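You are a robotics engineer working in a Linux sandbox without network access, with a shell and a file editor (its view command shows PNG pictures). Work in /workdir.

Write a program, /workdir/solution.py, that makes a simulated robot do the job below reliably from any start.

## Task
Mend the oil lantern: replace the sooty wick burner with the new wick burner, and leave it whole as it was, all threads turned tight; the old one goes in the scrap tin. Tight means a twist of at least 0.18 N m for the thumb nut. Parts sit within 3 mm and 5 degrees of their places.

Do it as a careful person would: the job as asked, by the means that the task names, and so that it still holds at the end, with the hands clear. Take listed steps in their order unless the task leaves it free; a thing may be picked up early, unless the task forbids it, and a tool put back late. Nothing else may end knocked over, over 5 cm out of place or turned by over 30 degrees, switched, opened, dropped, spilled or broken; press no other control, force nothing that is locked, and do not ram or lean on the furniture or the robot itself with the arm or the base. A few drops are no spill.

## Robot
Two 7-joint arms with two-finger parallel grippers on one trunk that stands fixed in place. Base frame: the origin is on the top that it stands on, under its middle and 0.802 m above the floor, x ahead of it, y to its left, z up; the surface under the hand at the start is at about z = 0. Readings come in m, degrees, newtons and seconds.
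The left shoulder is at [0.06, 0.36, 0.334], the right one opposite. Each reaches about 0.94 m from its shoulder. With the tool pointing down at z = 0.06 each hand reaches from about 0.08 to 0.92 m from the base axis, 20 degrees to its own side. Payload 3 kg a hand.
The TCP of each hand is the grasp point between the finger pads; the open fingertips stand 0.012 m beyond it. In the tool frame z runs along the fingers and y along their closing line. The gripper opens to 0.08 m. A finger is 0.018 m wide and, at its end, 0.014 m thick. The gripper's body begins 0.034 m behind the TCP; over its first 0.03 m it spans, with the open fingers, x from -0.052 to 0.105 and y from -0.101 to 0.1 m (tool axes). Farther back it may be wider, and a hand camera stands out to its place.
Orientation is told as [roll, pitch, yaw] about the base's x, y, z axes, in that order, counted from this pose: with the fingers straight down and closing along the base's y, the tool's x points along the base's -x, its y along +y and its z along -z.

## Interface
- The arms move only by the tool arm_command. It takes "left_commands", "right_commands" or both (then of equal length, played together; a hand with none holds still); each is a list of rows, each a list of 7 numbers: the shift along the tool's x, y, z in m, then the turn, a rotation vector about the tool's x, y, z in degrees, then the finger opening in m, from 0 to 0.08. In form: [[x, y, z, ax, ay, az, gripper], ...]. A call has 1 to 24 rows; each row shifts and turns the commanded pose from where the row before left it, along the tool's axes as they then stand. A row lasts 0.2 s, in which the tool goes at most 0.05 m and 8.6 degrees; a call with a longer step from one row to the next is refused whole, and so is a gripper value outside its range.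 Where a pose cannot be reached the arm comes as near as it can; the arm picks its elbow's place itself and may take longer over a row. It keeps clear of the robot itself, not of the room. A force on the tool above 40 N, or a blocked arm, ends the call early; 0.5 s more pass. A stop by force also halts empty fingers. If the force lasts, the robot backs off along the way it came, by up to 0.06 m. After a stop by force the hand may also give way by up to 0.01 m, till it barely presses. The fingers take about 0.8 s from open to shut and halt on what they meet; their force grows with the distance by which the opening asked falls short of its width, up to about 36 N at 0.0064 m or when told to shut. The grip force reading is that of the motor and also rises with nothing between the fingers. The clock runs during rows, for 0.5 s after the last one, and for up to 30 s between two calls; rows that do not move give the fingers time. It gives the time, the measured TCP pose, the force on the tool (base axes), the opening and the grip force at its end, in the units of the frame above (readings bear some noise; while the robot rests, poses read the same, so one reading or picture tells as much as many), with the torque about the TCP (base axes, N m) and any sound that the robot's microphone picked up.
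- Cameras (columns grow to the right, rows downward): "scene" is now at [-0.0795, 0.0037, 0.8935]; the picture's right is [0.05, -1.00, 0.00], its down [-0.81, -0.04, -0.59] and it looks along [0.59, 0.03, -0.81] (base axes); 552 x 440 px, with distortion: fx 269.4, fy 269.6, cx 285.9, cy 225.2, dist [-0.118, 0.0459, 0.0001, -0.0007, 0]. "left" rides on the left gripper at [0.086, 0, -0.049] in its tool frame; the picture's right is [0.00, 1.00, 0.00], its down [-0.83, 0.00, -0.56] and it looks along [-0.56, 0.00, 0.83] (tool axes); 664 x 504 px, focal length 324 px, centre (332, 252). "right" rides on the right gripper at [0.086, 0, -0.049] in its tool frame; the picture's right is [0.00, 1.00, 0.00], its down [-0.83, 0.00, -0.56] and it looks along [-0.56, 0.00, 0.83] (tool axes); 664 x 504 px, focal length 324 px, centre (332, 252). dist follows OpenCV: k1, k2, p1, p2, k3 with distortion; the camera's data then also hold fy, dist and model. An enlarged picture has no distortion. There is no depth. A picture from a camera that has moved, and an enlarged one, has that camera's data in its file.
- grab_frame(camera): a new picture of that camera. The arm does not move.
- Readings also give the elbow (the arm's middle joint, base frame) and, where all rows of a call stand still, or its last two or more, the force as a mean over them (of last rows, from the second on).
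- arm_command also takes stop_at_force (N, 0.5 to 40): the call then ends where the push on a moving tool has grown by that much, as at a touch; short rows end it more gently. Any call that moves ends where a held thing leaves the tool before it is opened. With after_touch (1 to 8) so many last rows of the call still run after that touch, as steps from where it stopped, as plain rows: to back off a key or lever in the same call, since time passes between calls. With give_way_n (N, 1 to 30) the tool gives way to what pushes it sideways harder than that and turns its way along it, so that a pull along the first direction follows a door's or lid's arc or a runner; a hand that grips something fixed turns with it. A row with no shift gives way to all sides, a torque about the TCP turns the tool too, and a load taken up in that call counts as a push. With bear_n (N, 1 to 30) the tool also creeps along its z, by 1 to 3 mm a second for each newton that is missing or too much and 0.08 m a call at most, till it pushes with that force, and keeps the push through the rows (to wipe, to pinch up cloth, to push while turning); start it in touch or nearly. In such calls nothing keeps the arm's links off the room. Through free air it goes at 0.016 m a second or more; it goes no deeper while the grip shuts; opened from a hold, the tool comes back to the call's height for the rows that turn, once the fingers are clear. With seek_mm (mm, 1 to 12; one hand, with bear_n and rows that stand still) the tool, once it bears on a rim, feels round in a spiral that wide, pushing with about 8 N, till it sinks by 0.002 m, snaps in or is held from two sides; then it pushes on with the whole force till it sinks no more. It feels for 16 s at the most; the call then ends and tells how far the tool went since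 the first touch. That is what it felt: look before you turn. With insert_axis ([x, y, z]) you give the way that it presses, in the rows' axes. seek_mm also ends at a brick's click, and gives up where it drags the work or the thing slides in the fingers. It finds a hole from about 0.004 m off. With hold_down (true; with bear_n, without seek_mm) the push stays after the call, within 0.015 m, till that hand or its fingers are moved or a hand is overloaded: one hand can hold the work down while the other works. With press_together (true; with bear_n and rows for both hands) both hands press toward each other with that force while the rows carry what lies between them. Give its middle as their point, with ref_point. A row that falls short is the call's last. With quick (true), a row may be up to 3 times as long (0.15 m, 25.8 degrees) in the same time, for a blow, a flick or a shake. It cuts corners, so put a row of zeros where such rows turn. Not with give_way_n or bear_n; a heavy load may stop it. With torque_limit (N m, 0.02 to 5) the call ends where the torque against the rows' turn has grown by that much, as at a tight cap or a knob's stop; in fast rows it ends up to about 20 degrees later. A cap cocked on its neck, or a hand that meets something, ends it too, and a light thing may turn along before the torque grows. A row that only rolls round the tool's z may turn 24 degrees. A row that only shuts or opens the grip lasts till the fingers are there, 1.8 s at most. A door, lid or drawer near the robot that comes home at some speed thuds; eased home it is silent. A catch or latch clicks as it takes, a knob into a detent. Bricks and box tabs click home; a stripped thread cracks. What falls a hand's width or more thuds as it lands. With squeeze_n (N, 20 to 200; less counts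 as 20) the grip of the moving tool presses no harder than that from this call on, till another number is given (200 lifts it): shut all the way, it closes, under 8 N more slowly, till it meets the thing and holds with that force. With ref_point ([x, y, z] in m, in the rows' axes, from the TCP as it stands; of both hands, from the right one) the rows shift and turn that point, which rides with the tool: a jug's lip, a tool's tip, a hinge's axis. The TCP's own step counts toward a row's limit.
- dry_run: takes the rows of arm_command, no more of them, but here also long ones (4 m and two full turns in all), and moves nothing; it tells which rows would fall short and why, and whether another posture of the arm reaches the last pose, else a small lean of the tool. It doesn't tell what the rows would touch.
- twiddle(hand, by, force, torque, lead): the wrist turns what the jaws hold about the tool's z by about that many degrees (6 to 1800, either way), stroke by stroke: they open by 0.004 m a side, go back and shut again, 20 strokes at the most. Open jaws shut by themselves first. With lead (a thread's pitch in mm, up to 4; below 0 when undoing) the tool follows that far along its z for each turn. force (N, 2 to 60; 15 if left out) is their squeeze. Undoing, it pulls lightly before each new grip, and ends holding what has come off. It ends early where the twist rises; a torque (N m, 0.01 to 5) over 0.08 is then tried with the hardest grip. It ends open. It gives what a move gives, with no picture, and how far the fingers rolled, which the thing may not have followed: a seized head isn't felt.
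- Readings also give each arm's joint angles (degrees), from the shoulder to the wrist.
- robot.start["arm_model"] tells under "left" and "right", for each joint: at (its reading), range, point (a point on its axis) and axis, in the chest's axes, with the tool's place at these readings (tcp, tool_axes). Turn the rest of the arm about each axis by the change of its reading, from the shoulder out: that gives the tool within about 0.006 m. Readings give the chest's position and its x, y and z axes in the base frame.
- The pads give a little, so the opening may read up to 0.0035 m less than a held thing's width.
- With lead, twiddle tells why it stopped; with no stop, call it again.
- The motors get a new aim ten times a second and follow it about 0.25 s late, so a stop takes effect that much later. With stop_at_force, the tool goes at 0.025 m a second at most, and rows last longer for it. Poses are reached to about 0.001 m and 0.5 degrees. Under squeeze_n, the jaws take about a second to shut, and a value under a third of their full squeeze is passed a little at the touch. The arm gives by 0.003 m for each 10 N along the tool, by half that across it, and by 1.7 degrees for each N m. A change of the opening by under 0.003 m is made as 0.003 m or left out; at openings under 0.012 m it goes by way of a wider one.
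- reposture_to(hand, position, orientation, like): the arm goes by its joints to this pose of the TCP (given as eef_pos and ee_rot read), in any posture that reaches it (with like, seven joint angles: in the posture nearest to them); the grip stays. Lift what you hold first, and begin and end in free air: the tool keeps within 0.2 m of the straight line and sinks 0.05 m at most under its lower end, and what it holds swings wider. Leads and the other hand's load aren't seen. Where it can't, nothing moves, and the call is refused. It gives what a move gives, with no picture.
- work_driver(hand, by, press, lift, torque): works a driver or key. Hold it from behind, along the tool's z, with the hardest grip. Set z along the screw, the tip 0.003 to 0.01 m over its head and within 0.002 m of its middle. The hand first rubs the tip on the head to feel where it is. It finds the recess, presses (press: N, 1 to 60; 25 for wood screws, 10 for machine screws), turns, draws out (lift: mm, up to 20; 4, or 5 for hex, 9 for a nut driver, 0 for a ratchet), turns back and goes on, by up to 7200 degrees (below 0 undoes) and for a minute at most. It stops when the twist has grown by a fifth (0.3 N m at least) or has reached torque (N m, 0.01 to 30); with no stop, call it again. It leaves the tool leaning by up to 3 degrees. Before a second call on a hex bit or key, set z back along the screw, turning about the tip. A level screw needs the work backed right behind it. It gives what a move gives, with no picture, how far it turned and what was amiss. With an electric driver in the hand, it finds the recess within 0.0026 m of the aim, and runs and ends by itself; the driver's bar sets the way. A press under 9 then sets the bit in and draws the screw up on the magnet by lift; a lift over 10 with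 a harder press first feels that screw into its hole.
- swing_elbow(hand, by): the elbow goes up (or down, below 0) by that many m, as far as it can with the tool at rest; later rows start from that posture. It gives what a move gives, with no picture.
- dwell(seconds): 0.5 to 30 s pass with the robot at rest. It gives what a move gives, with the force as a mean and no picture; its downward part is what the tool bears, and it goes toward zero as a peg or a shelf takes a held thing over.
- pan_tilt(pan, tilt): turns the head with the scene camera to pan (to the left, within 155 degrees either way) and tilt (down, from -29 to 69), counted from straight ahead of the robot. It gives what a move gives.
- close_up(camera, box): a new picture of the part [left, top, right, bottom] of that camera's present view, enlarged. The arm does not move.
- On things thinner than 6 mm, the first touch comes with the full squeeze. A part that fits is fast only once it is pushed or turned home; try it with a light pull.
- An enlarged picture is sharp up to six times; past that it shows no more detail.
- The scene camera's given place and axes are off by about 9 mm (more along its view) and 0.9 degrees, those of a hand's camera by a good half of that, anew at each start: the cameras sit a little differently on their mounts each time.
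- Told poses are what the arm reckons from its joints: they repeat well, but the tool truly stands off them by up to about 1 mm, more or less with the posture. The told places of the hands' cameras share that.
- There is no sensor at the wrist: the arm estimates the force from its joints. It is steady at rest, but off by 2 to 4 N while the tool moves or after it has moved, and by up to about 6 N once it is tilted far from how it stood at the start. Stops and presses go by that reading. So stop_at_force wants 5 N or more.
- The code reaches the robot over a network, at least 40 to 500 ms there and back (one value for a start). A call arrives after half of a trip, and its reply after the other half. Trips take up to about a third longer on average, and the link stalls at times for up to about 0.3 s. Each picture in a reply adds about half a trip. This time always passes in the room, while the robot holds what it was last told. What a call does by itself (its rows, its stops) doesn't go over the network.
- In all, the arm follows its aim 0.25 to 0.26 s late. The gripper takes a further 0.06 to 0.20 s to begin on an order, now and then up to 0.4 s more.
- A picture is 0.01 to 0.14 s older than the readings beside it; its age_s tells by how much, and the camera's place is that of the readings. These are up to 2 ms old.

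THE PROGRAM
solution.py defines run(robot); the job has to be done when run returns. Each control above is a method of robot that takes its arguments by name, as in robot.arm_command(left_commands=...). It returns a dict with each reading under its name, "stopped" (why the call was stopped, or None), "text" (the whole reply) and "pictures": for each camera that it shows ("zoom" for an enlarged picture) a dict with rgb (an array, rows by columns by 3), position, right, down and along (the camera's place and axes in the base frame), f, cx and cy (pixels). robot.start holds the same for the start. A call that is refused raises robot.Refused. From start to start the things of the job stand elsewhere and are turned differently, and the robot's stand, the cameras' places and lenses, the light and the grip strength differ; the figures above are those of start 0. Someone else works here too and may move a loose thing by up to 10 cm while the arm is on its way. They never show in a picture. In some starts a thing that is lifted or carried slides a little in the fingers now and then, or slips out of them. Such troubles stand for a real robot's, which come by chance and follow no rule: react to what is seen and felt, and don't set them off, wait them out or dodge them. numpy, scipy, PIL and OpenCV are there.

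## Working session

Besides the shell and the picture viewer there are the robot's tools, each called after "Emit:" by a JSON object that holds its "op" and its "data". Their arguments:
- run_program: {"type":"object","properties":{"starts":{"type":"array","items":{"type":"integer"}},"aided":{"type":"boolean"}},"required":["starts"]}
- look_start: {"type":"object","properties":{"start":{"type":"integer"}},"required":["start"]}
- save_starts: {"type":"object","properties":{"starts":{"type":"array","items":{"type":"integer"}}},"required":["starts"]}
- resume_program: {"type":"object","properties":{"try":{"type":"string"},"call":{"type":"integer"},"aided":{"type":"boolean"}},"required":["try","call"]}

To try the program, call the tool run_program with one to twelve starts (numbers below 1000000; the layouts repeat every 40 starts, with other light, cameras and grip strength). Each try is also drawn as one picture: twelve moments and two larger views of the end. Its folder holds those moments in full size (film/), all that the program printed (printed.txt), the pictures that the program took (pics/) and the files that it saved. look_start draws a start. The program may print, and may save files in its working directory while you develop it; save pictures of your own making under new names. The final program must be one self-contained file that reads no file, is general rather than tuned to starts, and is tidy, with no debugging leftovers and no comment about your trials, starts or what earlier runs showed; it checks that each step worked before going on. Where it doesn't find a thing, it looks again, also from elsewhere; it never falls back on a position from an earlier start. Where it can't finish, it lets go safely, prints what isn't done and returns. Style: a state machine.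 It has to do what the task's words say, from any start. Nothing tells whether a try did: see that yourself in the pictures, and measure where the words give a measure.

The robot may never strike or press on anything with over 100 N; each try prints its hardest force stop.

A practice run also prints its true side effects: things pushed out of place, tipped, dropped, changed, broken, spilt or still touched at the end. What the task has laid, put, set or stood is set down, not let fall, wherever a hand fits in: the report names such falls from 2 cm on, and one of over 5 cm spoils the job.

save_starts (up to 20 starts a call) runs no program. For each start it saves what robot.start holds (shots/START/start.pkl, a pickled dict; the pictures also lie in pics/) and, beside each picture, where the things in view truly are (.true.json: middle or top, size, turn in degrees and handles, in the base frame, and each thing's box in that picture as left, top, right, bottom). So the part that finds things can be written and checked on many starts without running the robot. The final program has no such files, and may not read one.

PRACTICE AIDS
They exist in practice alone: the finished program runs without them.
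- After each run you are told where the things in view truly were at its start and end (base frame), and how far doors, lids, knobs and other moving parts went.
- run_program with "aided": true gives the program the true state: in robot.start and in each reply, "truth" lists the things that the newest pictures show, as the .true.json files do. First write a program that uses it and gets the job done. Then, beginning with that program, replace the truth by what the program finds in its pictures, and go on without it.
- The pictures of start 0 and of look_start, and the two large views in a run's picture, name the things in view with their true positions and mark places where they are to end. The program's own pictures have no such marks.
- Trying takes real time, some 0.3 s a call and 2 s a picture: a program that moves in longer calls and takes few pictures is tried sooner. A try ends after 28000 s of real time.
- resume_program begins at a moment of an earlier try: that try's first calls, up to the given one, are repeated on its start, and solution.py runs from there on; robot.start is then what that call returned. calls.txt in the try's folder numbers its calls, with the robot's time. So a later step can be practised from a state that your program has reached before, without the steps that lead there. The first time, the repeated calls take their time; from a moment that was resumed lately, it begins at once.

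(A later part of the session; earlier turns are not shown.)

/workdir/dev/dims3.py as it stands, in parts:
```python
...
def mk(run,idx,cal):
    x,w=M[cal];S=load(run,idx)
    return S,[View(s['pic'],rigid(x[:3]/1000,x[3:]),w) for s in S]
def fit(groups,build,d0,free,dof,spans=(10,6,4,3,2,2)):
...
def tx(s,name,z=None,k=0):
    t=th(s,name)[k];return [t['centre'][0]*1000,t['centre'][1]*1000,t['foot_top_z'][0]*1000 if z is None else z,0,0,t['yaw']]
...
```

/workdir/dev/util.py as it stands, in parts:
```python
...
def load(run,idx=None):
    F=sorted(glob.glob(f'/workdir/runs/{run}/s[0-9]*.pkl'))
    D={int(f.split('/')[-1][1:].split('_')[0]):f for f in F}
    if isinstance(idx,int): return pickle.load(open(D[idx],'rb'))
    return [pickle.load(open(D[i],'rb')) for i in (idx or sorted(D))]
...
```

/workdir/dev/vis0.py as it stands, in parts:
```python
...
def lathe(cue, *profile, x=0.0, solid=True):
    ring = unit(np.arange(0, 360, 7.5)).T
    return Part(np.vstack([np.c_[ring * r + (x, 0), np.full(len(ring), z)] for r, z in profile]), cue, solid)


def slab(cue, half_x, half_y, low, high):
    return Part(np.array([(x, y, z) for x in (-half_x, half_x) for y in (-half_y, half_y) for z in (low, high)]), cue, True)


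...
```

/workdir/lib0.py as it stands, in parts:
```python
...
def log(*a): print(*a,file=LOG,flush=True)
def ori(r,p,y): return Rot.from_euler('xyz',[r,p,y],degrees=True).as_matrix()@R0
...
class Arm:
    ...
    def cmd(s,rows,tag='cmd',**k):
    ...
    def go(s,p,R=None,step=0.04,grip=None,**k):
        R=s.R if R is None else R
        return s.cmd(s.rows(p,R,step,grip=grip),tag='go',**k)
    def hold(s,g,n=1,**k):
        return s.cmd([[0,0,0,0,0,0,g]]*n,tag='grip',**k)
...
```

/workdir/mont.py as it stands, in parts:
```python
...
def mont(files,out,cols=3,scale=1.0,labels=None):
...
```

View /workdir/v/m1.png

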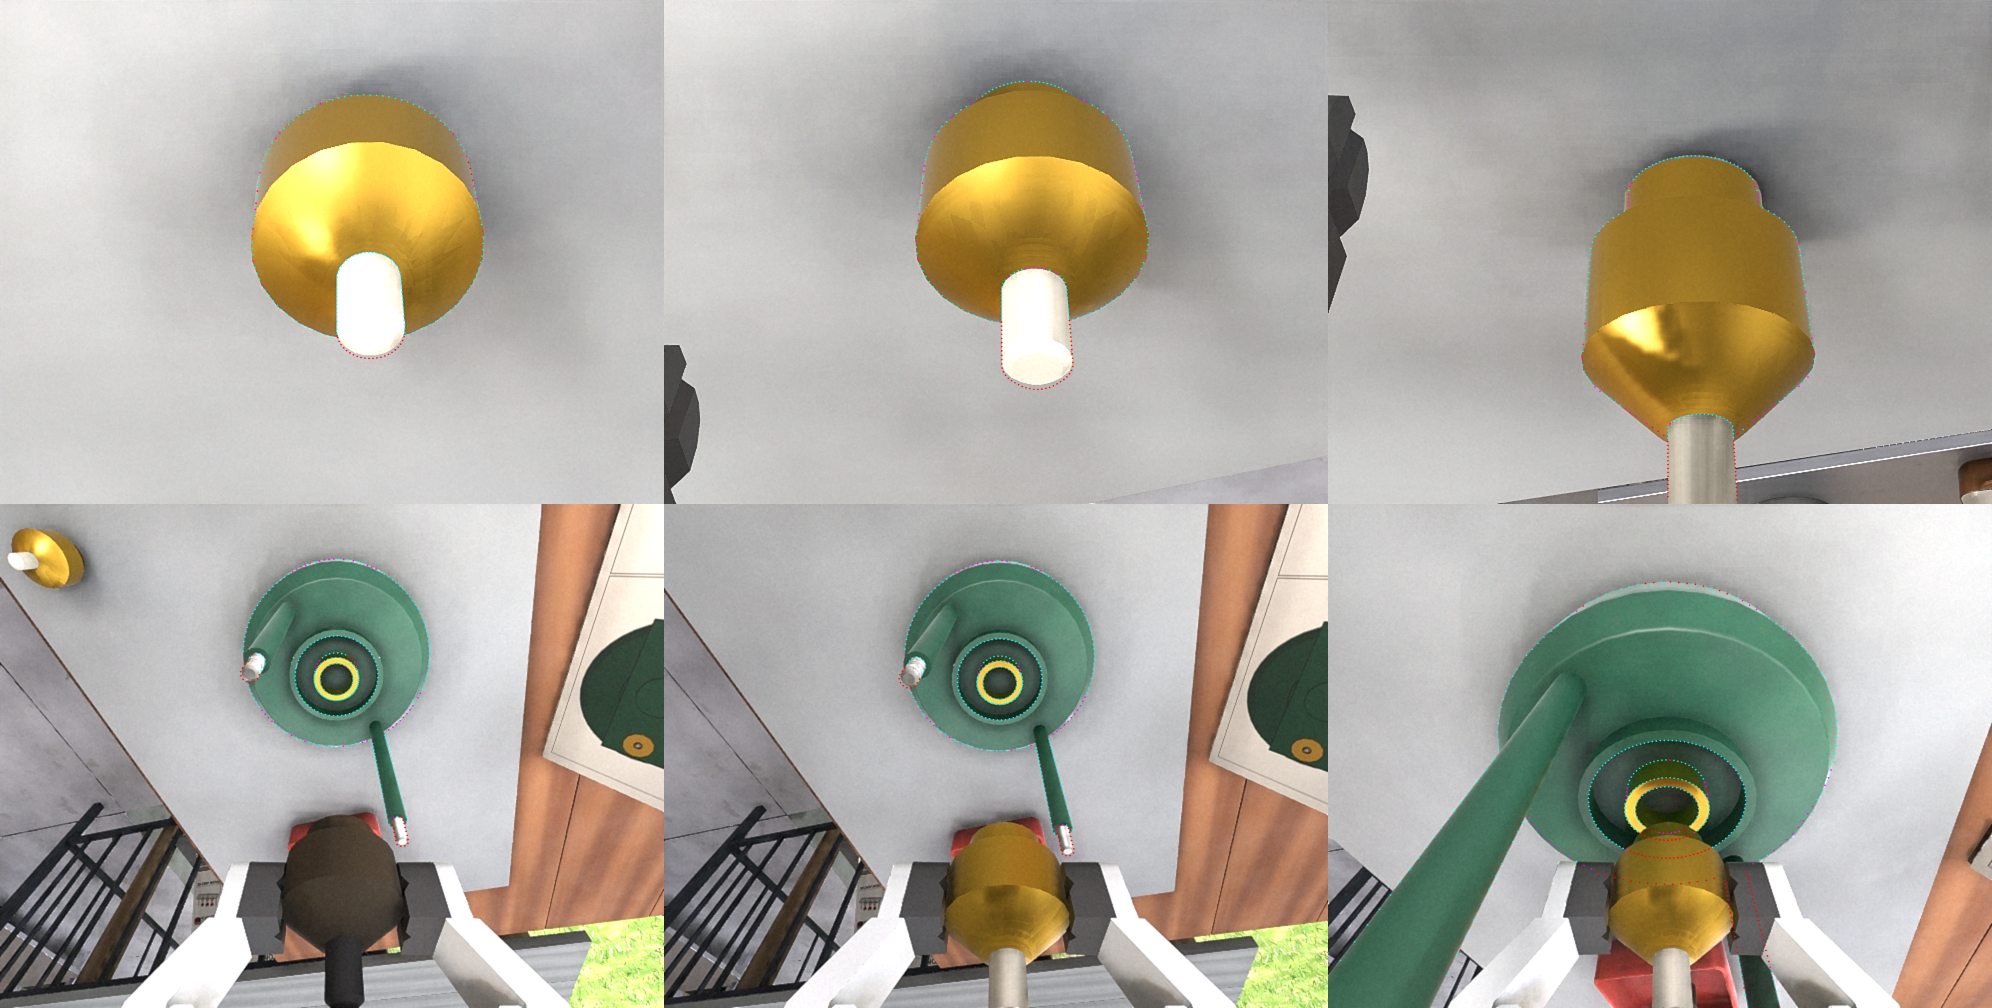

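```bash
cd /workdir/dev && cat > dims4.py <<'E'
from dims3 import *
ims=[]
hood=lambda d:[slab('green',d['hx'],d['hy'],0,.004),lathe('green',(d['kr'],.004),(d['kr'],d['kz'])),lathe('green',(d['cr'],d['cz']),(d['cr'],d['cz']+.002),(.012,.037),(.004,.039))]+[lathe('steel',(d['hr'],.004),x=s*.052,solid=False) for s in (-1,1)]
S,V=mk('011_start4',[41,42,40,39],'017_start4')
print([(s['p'],s['rot']) for s in S])
ims+=fit([([v],tx(s,'lantern hood')) for s,v in zip(S,V)],hood,dict(hx=.066,hy=.029,kr=.016,kz=.028,cr=.019,cz=.031,hr=.004),['kr','cr','cz','hr'],[1,1,1,1,1,1],spans=(10,6,6,4,3,2))
chim=lambda d:[lathe('glass',(d['r'],0),(d['r'],.1)),lathe('dark',(d['ri'],.1),solid=False),lathe('light',(d['r'],.1),solid=False)]
S,V=mk('011_start4',[50,49,48],'017_start4');S2,V2=mk('012_start4',[12],'017_start4');S+=S2;V+=V2
print([(s['p'],s['rot']) for s in S])
ims+=fit([([v],tx(s,'glass chimney')) for s,v in zip(S,V)],chim,dict(r=.0273,ri=.024),['r','ri'],[1,1,0,0,0,0],spans=(10,6,6,4,3,3))
nut=lambda d:[lathe('gold',(d['r'],.004),(d['r'],d['z'])),lathe('gold',(.0055,0),(.0055,.004)),lathe('dark',(d['h'],d['z']),solid=False),lathe('light',(d['r'],d['z']),solid=False)]
S,V=mk('011_start4',[2,13,14,17],'017_start4')
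print([(s['p'],s['rot']) for s in S])
def nn(s):
    L=[tx(s,'thumb nut',k=k) for k in range(len(th(s,'thumb nut')))];return min(L,key=lambda x:np.hypot(x[0]-s['p'][0]*1000,x[1]-s['p'][1]*1000))
ims+=fit([([v],nn(s)) for s,v in zip(S,V)],nut,dict(r=.0126,z=.0152,h=.0032),['h','z'],[1,1,1,0,0,0],spans=(10,6,6,4,3,3))
mont(ims,'../v/m1.png',4,0.37)
E
python3 dims4.py
```

```text
[([0.6005, -0.4705, 0.0372], [-0.1, -0.2, 90.1]), ([0.5995, -0.4706, 0.0763], [0.1, 0.0, 90.1]), ([0.5494, -0.0755, 0.2282], [-0.2, 0.5, 112.2]), ([0.5497, -0.0764, 0.1975], [-0.2, 0.5, 112.2])]
mad 0.149 {'kr': 16.0, 'cr': 19.12, 'cz': 31.44, 'hr': 4.08}
    [ 599.64 -470.91    8.47   -0.93   -0.98   90.02] from [ 600. -472.   10.    0.    0.   90.]
    [ 599.63 -471.11    8.73    0.09   -0.15   90.27] from [ 600. -472.   10.    0.    0.   90.]
    [548.86 -76.13 200.25  -0.11  -0.7  112.34] from [550. -77. 202.   0.   0. 112.]
    [549.07 -76.84 169.64  -0.11  -0.93 112.28] from [550. -77. 171.   0.   0. 112.]
[([0.5694, -0.2707, 0.1481], [0.0, 0.3, 90.0]), ([0.5699, -0.2702, 0.0978], [0.0, 0.3, 90.0]), ([0.5493, -0.0755, 0.2685], [0.0, 0.1, 111.7]), ([0.5505, -0.0762, 0.2702], [0.0, 0.0, 111.7])]
mad 0.62 {'r': 26.94, 'ri': 24.48}
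    [ 568.9  -272.27   10.      0.      0.     90.  ] from [ 570. -272.   10.    0.    0.   90.]
    [ 568.91 -272.84   10.      0.      0.     90.  ] from [ 570. -272.   10.    0.    0.   90.]
    [549.69 -79.14 181.     0.     0.   112.  ] from [550. -77. 181.   0.   0. 112.]
    [549.99 -77.7  182.     0.     0.   112.  ] from [550. -76. 182.   0.   0. 112.]
[([0.5704, -0.1275, 0.1704], [-0.1, 0.1, 63.4]), ([0.5695, -0.1292, 0.2059], [0.3, 0.3, 154.1]), ([0.5695, -0.1292, 0.2059], [0.3, 0.3, 154.1]), ([0.5, -0.3004, 0.0538], [-0.2, 0.1, 89.9])]
mad 0.365 {'h': 3.27, 'z': 15.09}
    [ 568.51 -128.03  156.09    0.      0.    109.  ] from [ 570. -128.  156.    0.    0.  109.]
    [ 568.39 -128.87  191.04    0.      0.   -170.  ] from [ 570. -129.  192.    0.    0. -170.]
    [ 568.36 -128.74  190.98    0.      0.   -170.  ] from [ 570. -129.  192.    0.    0. -170.]
    [ 499.35 -300.21    9.2     0.      0.    126.  ] from [ 500. -301.   10.    0.    0.  126.]
```

View /workdir/v/m1.png

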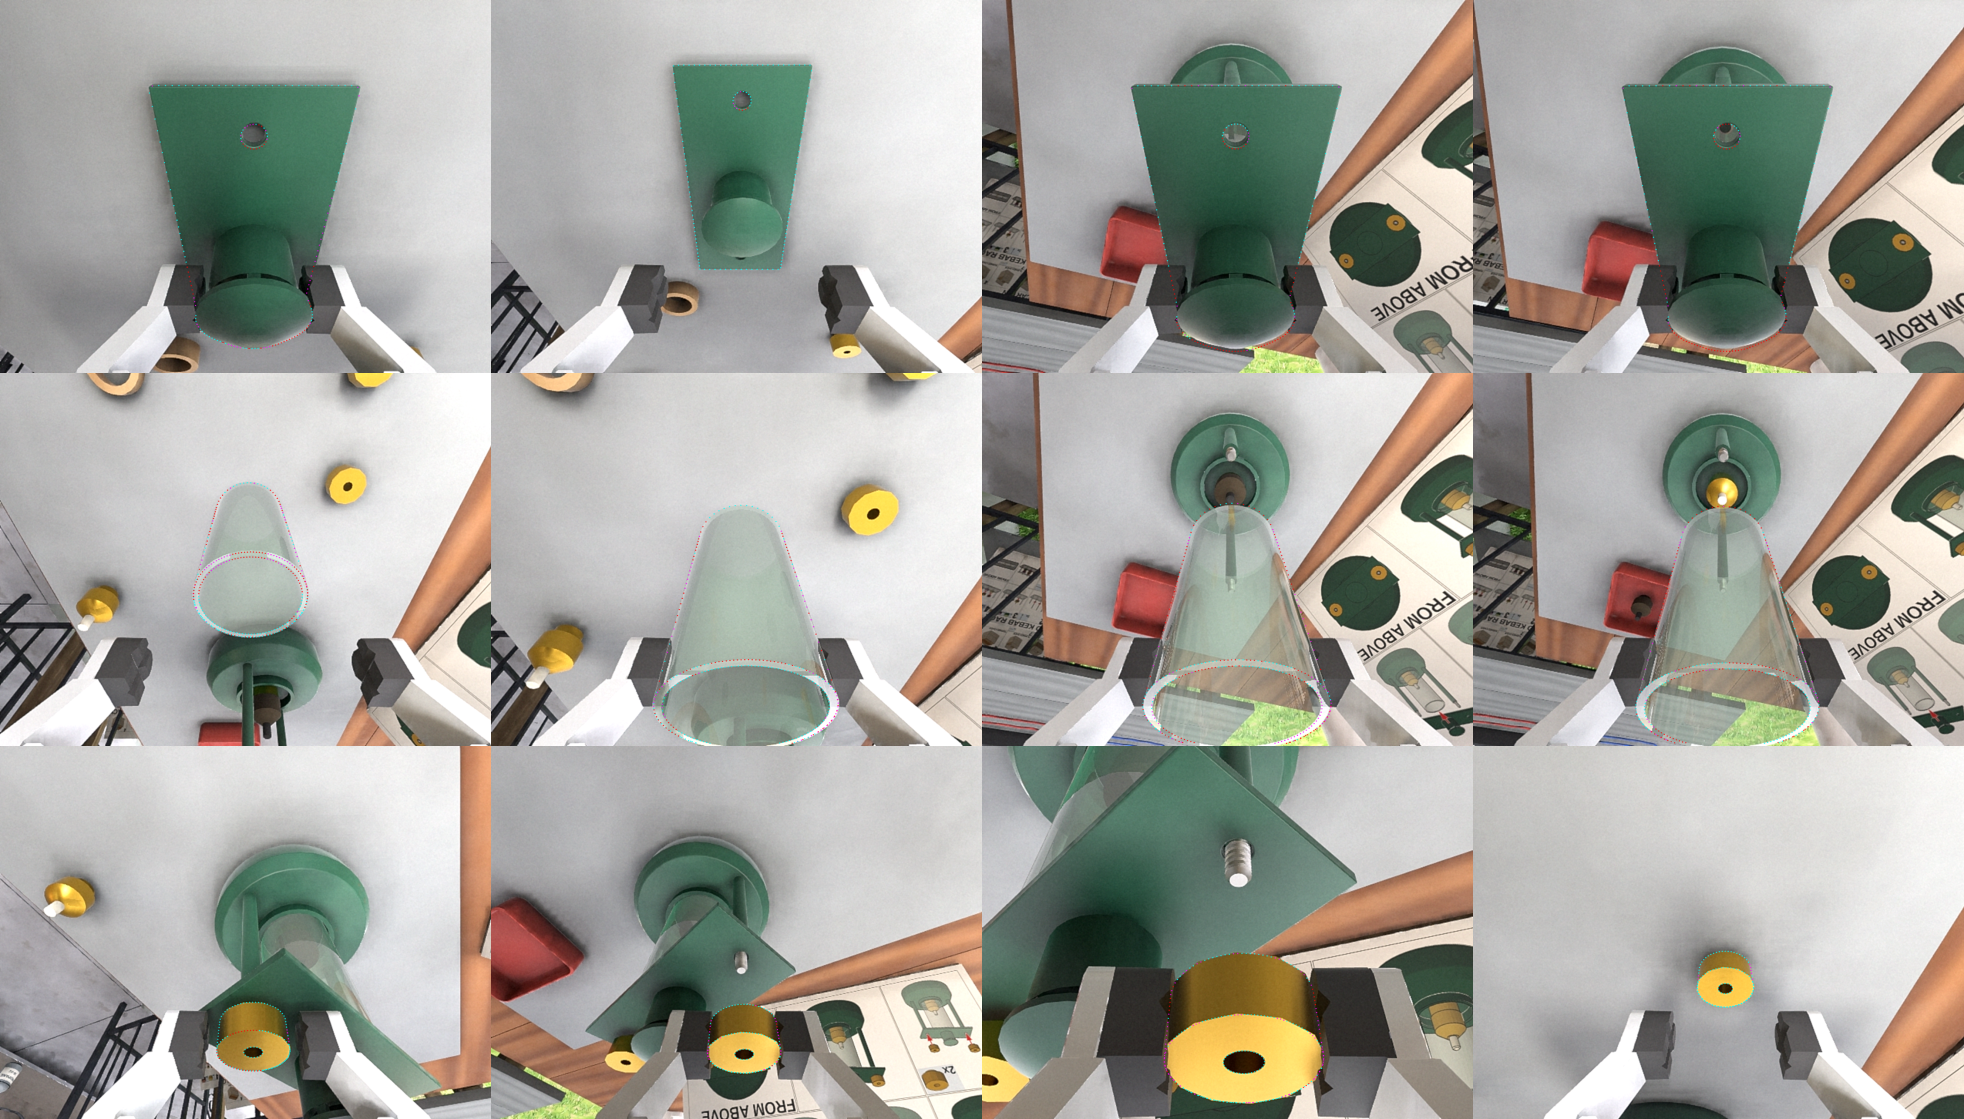

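```bash
cd /workdir && grep -n -B7 -A5 "left the tool" runs/012_start4/log.txt | cut -c1-330 | head -60; grep -l "left the tool" runs/*/log.txt runs/*/printed.txt
```

```text
68-521 r go [ 0.6   -0.472  0.23 ] [ 0.  0. 90.] err [ 0.1  0.6 -0.3] [ 0.  -0.1  0.1] F [-0.3, 0.7, 0.9] T [-0.1, -0.07, 0.17] w 0.0599 0.1 
69-522 r go [ 0.6   -0.472  0.23 ] [ 0.  0. 90.] err [ 0.  -0.5  0.8] [ 0.  -0.2  0.1] F [-0.1, 1.1, 0.4] T [-0.22, -0.1, 0.15] w 0.0599 0.1 
70-523 r go [ 0.6   -0.472  0.23 ] [ 0.  0. 90.] err [ 0.2  0.4 -0.6] [ 0.1  0.3 -0.4] F [0.8, 0.2, 1.8] T [-0.11, -0.05, 0.15] w 0.0599 0.0 
71-525 r go [ 0.6   -0.472  0.037] [ 0.  0. 90.] err [-0.3 -0.5 -0.1] [ 0.1  0.2 -0.3] F [0.0, -0.7, 1.5] T [0.1, -0.18, 0.08] w 0.0599 0.0 
72-526 r go [ 0.6   -0.472  0.037] [ 0.  0. 90.] err [-0.6  0.8 -0.2] [ 0.1  0.2 -0.3] F [-0.3, -0.8, 1.5] T [0.07, -0.16, 0.04] w 0.0599 0.1 
73-527 r go [ 0.6   -0.472  0.037] [ 0.  0. 90.] err [ 0.2 -0.1 -0.2] [-0.3 -0.2  0. ] F [-0.7, -0.4, 0.9] T [-0.03, -0.06, -0.04] w 0.0599 0.1 
74-528 r grip [ 0.6   -0.472  0.037] [ 0.  0. 90.] err [ 0.2 -0.1 -0.2] [-0.3 -0.1  0. ] F [-1.0, -1.0, 1.6] T [0.17, 0.01, 0.01] w 0.037 44.3 
75:STOPPED stopped in row 4 (right hand): the held thing left the tool; the commanded pose is now the measured one
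76:530 r go [ 0.5992 -0.4719  0.1877] [-0.2  0.3 90. ] err [0. 0. 0.] [0. 0. 0.] F [0.1, -1.7, 1.1] T [0.26, 0.07, 0.06] w 0.0 21.3 stopped in row 4 (right hand): the held thing left the tool; the commanded pose is now the measured one
77-532 r go [ 0.55  -0.076  0.23 ] [  0.   0. 112.] err [-0.6  0.2  0.3] [-0.1 -0.   0.1] F [-0.4, 0.9, 1.5] T [-0.1, -0.17, 0.1] w 0.0 21.5 
78-533 r go [ 0.55  -0.076  0.23 ] [  0.   0. 112.] err [ 1.  -0.4  0.3] [ 0.1 -0.1  0.1] F [-0.9, 0.8, 1.4] T [-0.06, -0.17, 0.01] w 0.0 21.3 
79-534 r go [ 0.55  -0.076  0.23 ] [  0.   0. 112.] err [-0.3 -0.3  0.2] [ 0.1 -0.1  0.1] F [-0.6, 0.8, 2.1] T [0.02, -0.15, 0.06] w 0.0 21.9 
80-535 r go [ 0.55  -0.076  0.198] [  0.   0. 112.] err [-0.6  0.5  0.4] [ 0.1 -0.1  0.1] F [1.0, 0.5, 2.6] T [-0.08, -0.04, -0.01] w 0.0 21.1 
81-536 r go [ 0.55  -0.076  0.198] [  0.   0. 112.] err [-0.4 -0.4  0. ] [ 0.1 -0.1  0.1] F [0.5, 0.7, 1.7] T [-0.13, -0.07, -0.05] w 0.0 21.6 
runs/012_start4/log.txt
```

```bash
cd /workdir && cat > e3.py <<'E'
def run(robot):
    A=Arm(robot,'right');L=Arm(robot,'left')
    L.go([0.42,0.47,0.42],ori(0,0,0))
    def err(): return np.round((np.array(A.rep['right_eef_pos'])-A.p)*1000,1),np.round(Rot.from_matrix(ori(*A.rep['right_ee_rot'])@A.R.T).as_rotvec(degrees=True),1)
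    A.show=lambda t:None
    for c in ([0.55,-0.1],[0.72,-0.2]):
        A.go([*c,0.36],ori(0,0,40));log('arrive',*err())
        for i in range(3): A.hold(0.08,1);log(' still1',*err())
        for i in range(2): A.hold(0.08,8);log(' still8',*err())
        A.rep=robot.dwell(seconds=2);log(' dwell',*err())
        for step in (0.01,0.002,0.0005):
            for k in range(3):
                A.go(A.p-[0,0,0.01],step=step);log(' down',step,*err())
        for ax in (0,1):
            for d in (0.2,0.2,0.2,0.2,0.2,0.2,-0.2,-0.2,-0.2,-0.2,-0.2,-0.2):
                v=np.zeros(3);v[ax]=d/1000;A.go(A.p+v);log(' nudge',ax,d,np.round(np.array(A.rep['right_eef_pos'])*1000,1),*err())
        for k in range(4):
            A.cmd([[0,0,0,0,0,22.5*(1 if k%2 else -1),0.08]]*4);log(' roll',*err())
        for k in range(4):
            A.cmd([[0,0,0.003,0,0,0,0.08]]*3,stop_at_force=6);log(' guarded',*err())
E
cat lib0.py e3.py > solution.py
```

```text
(no output)
```

Emit:
{"op": "run_program", "data": {"starts": [1], "aided": true}}

```text
start 1: the program ran to its end; ended at 130 s after 97 calls; force stops 0; side effects: none; picture: runs/019_start1/film.png
truly, at the start (base frame, m): lantern base middle [0.691, -0.18, 0.088], turned 62.0 degrees; new wick burner middle [0.713, -0.441, 0.033], turned 78.0 degrees; glass chimney middle [0.691, -0.18, 0.1], turned 62.0 degrees; lantern hood middle [0.691, -0.18, 0.17], turned 62.0 degrees; thumb nut middle [0.667, -0.226, 0.163], turned 62.0 degrees; thumb nut middle [0.716, -0.134, 0.163], turned 62.0 degrees; sooty wick burner middle [0.691, -0.18, 0.073], turned 62.0 degrees; scrap tin top [0.657, 0.163, 0.014], turned 89.0 degrees; scrap tin middle [0.657, 0.163, 0.025], turned 89.0 degrees; lantern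 leaflet middle [0.301, -0.24, 0.133], turned 98.0 degrees; grey work board middle [0.639, -0.166, 0.01], turned 89.0 degrees
truly, at the end (base frame, m): lantern base middle [0.691, -0.18, 0.088], turned 62.0 degrees; new wick burner middle [0.713, -0.441, 0.033], turned 78.0 degrees; glass chimney middle [0.691, -0.18, 0.1], turned 62.0 degrees; lantern hood middle [0.691, -0.18, 0.17], turned 62.0 degrees; thumb nut middle [0.667, -0.226, 0.163], turned 62.0 degrees; thumb nut middle [0.716, -0.134, 0.163], turned 62.0 degrees; sooty wick burner middle [0.691, -0.18, 0.073], turned 62.0 degrees; scrap tin top [0.657, 0.163, 0.014], turned 89.0 degrees; grey work board middle [0.639, -0.166, 0.01], turned 89.0 degrees; scrap tin middle [0.657, 0.163, 0.025], turned 89.0 degrees; lantern leaflet middle [0.301, -0.24, 0.133], turned 98.0 degrees
```

```bash
cd /workdir && cat runs/019_start1/log.txt | cut -c1-120
```

```text
4 l go [0.42 0.47 0.42] [0. 0. 0.] err [ 0.4 -0.2 -0.1] [0. 0. 0.] F [-0.1, 0.5, 0.7] T [-0.02, -0.16, -0.01] w 0.08 0.0
arrive [-0.2 -1.1 -0.3] [0.1 0.1 0.1]
 still1 [-0.4  0.1 -0.1] [0.  0.  0.1]
 still1 [-0.4  0.  -0.1] [0.  0.  0.1]
 still1 [-0.4  0.1 -0.1] [0.  0.  0.1]
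 still8 [-0.4  0.  -0.1] [0.  0.  0.1]
 still8 [-0.4  0.1 -0.1] [0.  0.  0.1]
 dwell [-0.4  0.  -0.1] [0.  0.  0.1]
 down 0.01 [ 0.3  0.2 -0.2] [0.  0.  0.1]
 down 0.01 [ 0.2  0.1 -0.2] [0.  0.  0.1]
 down 0.01 [-0.1  0.1  0.2] [0.  0.  0.1]
 down 0.002 [-0.1 -0.1 -0.5] [0.  0.  0.1]
 down 0.002 [ 0.5  0.4 -0.1] [0.  0.  0.1]
 down 0.002 [ 0.3  0.3 -1.3] [0.1 0.1 0.1]
 down 0.0005 [ 0.3  0.4 -1.5] [0.  0.  0.1]
 down 0.0005 [ 0.1  0.1 -1. ] [0.  0.  0.1]
 down 0.0005 [ 0.1  0.  -2.1] [0.  0.  0.1]
 nudge 0 0.2 [ 550.1 -100.   268. ] [-0.1  0.  -2. ] [0.  0.  0.1]
 nudge 0 0.2 [550.1 -99.9 268. ] [-0.3  0.1 -2. ] [0.  0.  0.1]
 nudge 0 0.2 [ 550.8 -100.3  268.1] [ 0.2 -0.3 -1.9] [0.  0.  0.1]
 nudge 0 0.2 [ 550.7 -100.3  268.1] [-0.1 -0.3 -1.9] [0.  0.  0.1]
 nudge 0 0.2 [ 550.7 -100.3  268.1] [-0.3 -0.3 -1.9] [0.  0.  0.1]
 nudge 0 0.2 [ 550.7 -100.3  268.1] [-0.5 -0.3 -1.9] [0.  0.  0.1]
 nudge 0 -0.2 [ 550.7 -100.3  268.1] [-0.3 -0.3 -1.9] [0.  0.  0.1]
 nudge 0 -0.2 [ 550.7 -100.3  268.1] [-0.1 -0.3 -1.9] [0.  0.  0.1]
 nudge 0 -0.2 [ 550.7 -100.3  268.1] [ 0.1 -0.3 -1.9] [0.  0.  0.1]
 nudge 0 -0.2 [ 550.7 -100.3  268.1] [ 0.3 -0.3 -1.9] [0.  0.  0.1]
 nudge 0 -0.2 [550.  -99.9 267.9] [-0.2  0.1 -2.1] [0.  0.  0.1]
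 nudge 0 -0.2 [550.1 -99.9 267.9] [ 0.1  0.1 -2.1] [0.  0.  0.1]
 nudge 1 0.2 [550.1 -99.9 267.9] [ 0.1 -0.1 -2.1] [0.  0.  0.1]
 nudge 1 0.2 [550.  -99.9 267.9] [-0.  -0.3 -2.1] [0.  0.  0.1]
 nudge 1 0.2 [550.  -99.9 267.9] [-0.  -0.5 -2.1] [0.  0.  0.1]
 nudge 1 0.2 [550.2 -98.9 267.8] [ 0.2  0.3 -2.2] [0.  0.  0.1]
 nudge 1 0.2 [550.2 -98.9 267.8] [ 0.2  0.1 -2.2] [0.  0.  0.1]
 nudge 1 0.2 [550.2 -98.9 267.8] [ 0.2 -0.1 -2.2] [0.  0.  0.1]
 nudge 1 -0.2 [550.2 -98.9 267.8] [ 0.2  0.1 -2.2] [0.  0.  0.1]
 nudge 1 -0.2 [550.2 -98.9 267.8] [ 0.2  0.3 -2.2] [0.  0.  0.1]
 nudge 1 -0.2 [550.2 -98.9 267.8] [ 0.2  0.5 -2.2] [0.  0.  0.1]
 nudge 1 -0.2 [550.2 -98.9 267.8] [ 0.2  0.7 -2.2] [0.  0.  0.1]
 nudge 1 -0.2 [ 549.8 -100.   268. ] [-0.2 -0.2 -2. ] [0.  0.  0.1]
 nudge 1 -0.2 [ 549.8 -100.   267.9] [-0.2  0.  -2.1] [0.  0.  0.1]
 roll [-0.4  0.4 -2.3] [-0.1  0.2  0.1]
 roll [-0.3 -0.1 -2.2] [ 0.1  0.1 -0.6]
 roll [-0.4  0.3 -2.3] [-0.2  0.2  0.3]
 roll [-0.2 -0.2 -2.1] [-0.2 -0.1 -0.4]
 guarded [ 0.2 -0.3 -1.9] [-0.2 -0.1  0.1]
 guarded [ 0.2  0.  -2.3] [-0.2 -0.1  0.1]
 guarded [ 0.2 -0.2 -2. ] [-0.2 -0.1  0.1]
 guarded [ 0.2 -0.3 -2.4] [-0.2 -0.1  0.1]
arrive [ 0.2 -0.3 -2.3] [-0.1  0.   0.2]
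 still1 [ 0.1 -0.1 -2.2] [-0.2 -0.1  0.1]
 still1 [ 0.1 -0.1 -2.3] [-0.2 -0.1  0.1]
 still1 [ 0.1 -0.1 -2.2] [-0.2 -0.1  0.1]
 still8 [ 0.1 -0.1 -2.2] [-0.2 -0.1  0.1]
 still8 [ 0.1 -0.1 -2.3] [-0.2 -0.1  0.1]
 dwell [ 0.1 -0.1 -2.2] [-0.2 -0.1  0.1]
 down 0.01 [-0.1 -0.1 -2.6] [-0.2 -0.1  0.1]
 down 0.01 [ 0.   0.1 -2.7] [-0.2 -0.1  0.1]
 down 0.01 [ 0.   0.2 -1.8] [-0.2 -0.1  0.1]
 down 0.002 [-0.1  0.2 -2.4] [-0.2 -0.1  0.1]
 down 0.002 [ 0.   0.2 -2.6] [-0.2 -0.1  0.1]
 down 0.002 [ 0.   0.2 -2.9] [-0.2 -0.1  0.1]
 down 0.0005 [ 0.   0.2 -3.1] [-0.2 -0.1  0.1]
 down 0.0005 [-0.1  0.1 -3.5] [-0.2 -0.1  0.1]
 down 0.0005 [-0.2  0.1 -4.5] [-0.2 -0.1  0.1]
 nudge 0 0.2 [ 719.8 -199.9  265.7] [-0.4  0.1 -4.3] [-0.2 -0.1  0.1]
 nudge 0 0.2 [ 720.6 -200.2  265.8] [ 0.2 -0.2 -4.2] [-0.2 -0.1  0.1]
 nudge 0 0.2 [ 720.6 -200.1  265.9] [ 0.  -0.1 -4.1] [-0.2 -0.1  0.1]
 nudge 0 0.2 [ 720.6 -200.1  265.8] [-0.2 -0.1 -4.2] [-0.2 -0.1  0.1]
 nudge 0 0.2 [ 721.1 -200.3  265.4] [ 0.1 -0.3 -4.6] [-0.2 -0.1  0.1]
 nudge 0 0.2 [ 721.1 -200.2  265.8] [-0.1 -0.2 -4.2] [-0.2 -0.1  0.1]
 nudge 0 -0.2 [ 721.1 -200.2  265.8] [ 0.1 -0.2 -4.2] [-0.2 -0.1  0.1]
 nudge 0 -0.2 [ 721.1 -200.2  265.8] [ 0.3 -0.2 -4.2] [-0.2 -0.1  0.1]
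 nudge 0 -0.2 [ 721.1 -200.2  265.8] [ 0.5 -0.2 -4.2] [-0.2 -0.1  0.1]
 nudge 0 -0.2 [ 720.5 -199.8  265.7] [ 0.1  0.2 -4.3] [-0.2 -0.1  0.1]
 nudge 0 -0.2 [ 720.6 -199.8  265.6] [ 0.4  0.2 -4.4] [-0.2 -0.1  0.1]
 nudge 0 -0.2 [ 720.6 -199.8  265.6] [ 0.6  0.2 -4.4] [-0.2 -0.1  0.1]
 nudge 1 0.2 [ 720.6 -199.8  265.6] [ 0.6 -0.  -4.4] [-0.2 -0.1  0.1]
 nudge 1 0.2 [ 720.6 -199.8  265.6] [ 0.6 -0.2 -4.4] [-0.2 -0.1  0.1]
 nudge 1 0.2 [ 719.8 -199.8  265.9] [-0.2 -0.4 -4.1] [-0.2 -0.1  0.1]
 nudge 1 0.2 [ 719.7 -199.8  265.7] [-0.3 -0.6 -4.3] [-0.2 -0.1  0.1]
 nudge 1 0.2 [ 719.6 -198.7  265.4] [-0.4  0.3 -4.6] [-0.2 -0.1  0.1]
 nudge 1 0.2 [ 719.6 -198.7  265.5] [-0.4  0.1 -4.5] [-0.2 -0.1  0.1]
 nudge 1 -0.2 [ 719.6 -198.7  265.5] [-0.4  0.3 -4.5] [-0.2 -0.1  0.1]
 nudge 1 -0.2 [ 719.6 -198.7  265.5] [-0.4  0.5 -4.5] [-0.2 -0.1  0.1]
 nudge 1 -0.2 [ 719.6 -198.7  265.5] [-0.4  0.7 -4.5] [-0.2 -0.1  0.1]
 nudge 1 -0.2 [ 719.5 -199.9  265.6] [-0.5 -0.3 -4.4] [-0.2 -0.1  0.1]
 nudge 1 -0.2 [ 719.4 -199.8  265.5] [-0.6 -0.  -4.5] [-0.2 -0.1  0.1]
 nudge 1 -0.2 [ 719.4 -199.8  265.5] [-0.6  0.2 -4.5] [-0.2 -0.1  0.1]
 roll [ 0.  -0.  -3.6] [-0.2 -0.1  0.4]
 roll [-0.2  0.4 -4.6] [-0.1  0.2 -0.7]
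 roll [ 0.4  0.1 -4. ] [-0.2 -0.1  0.3]
 roll [ 0.5 -1.  -4. ] [ 0.3  0.1 -0.4]
 guarded [-0.8 -0.4 -4.7] [0.2 0.1 0.2]
 guarded [ 0.1 -0.  -4.6] [0.2 0.1 0.2]
 guarded [ 0.5 -0.5 -4.5] [0.2 0.2 0.2]
 guarded [ 0.3 -0.4 -4.5] [0.3 0.1 0.2]
```

```bash
cd /workdir && ls runs/018_start1/pics | head -12; head -8 runs/018_start1/calls.txt | cut -c1-200; cat runs/018_start1/pics/$(ls runs/018_start1/pics | grep zoom | grep json | head -1); du -sh runs; df -h /workdir | tail -1; python3 - <<'E'
import pickle
d=pickle.load(open('/workdir/shots/3/start.pkl','rb'))
print(d.keys()); print(d['arm_model']['right'])
E
```

```text
000_left.json
000_left.png
000_right.json
000_right.png
000_scene.json
000_scene.png
004_right.json
004_right.png
006_right.json
006_right.png
008_right.json
008_right.png
1 3.5 s arm_command
2 5.1 s arm_command
3 5.2 s grab_frame
4 7.2 s arm_command
5 7.3 s grab_frame
6 9.9 s arm_command
7 9.9 s grab_frame
8 12.6 s arm_command
{"position": [0.4827, -0.069, 0.2493], "right": [0.4684, 0.8835, 0.001], "down": [0.729, -0.3871, 0.5647], "along": [0.4992, -0.2638, -0.8253], "f": 1284.4, "cx": 338.0, "cy": -67.5, "age_s": 0.036}412M	runs
/dev/vda        252G  2.0G   80G   3% /
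dict_keys(['stopped', 'text', 'time_s', 'left_eef_pos', 'left_ee_rot', 'left_ft_force', 'left_wrist_torque', 'left_width', 'left_grip_force', 'left_joint angles', 'left_elbow', 'right_eef_pos', 'right_ee_rot', 'right_ft_force', 'right_wrist_torque', 'right_width', 'right_grip_force', 'right_joint angles', 'right_elbow', 'chest position', 'chest axes', 'head pan, tilt', 'pictures', 'arm_model'])
{'at': [4.97, -15.28, 5.52, 129.15, 1.58, 66.09, 9.7], 'range': [[-164.0, 164.0], [-99.0, 99.0], [-164.0, 164.0], [6.0, 174.0], [-164.0, 164.0], [-33.0, 179.0], [-209.0, 119.0]], 'point': [[0.06, -0.36, 0.0], [0.06, -0.36, 0.0], [-0.023, -0.3672, 0.3049], [0.0553, -0.3525, 0.3265], [0.4339, -0.2858, 0.2462], [0.4339, -0.2858, 0.2462], [0.5206, -0.271, 0.1391]], 'axis': [[0.0, 0.0, 1.0], [-0.0866, 0.9962, 0.0], [-0.2626, -0.0228, 0.9646], [-0.1786, 0.9836, -0.0253], [0.9011, 0.1532, -0.4056], [-0.1676, 0.9859, -0.0001], [-0.0002, -0.0001, -1.0]], 'slides': [False, False, False, False, False, False, False], 'tcp': [0.5206, -0.271, 0.0391], 'tool_axes': [[-1.0, 0.0008, 0.0002], [0.0008, 1.0, -0.0001], [-0.0002, -0.0001, -1.0]]}
```

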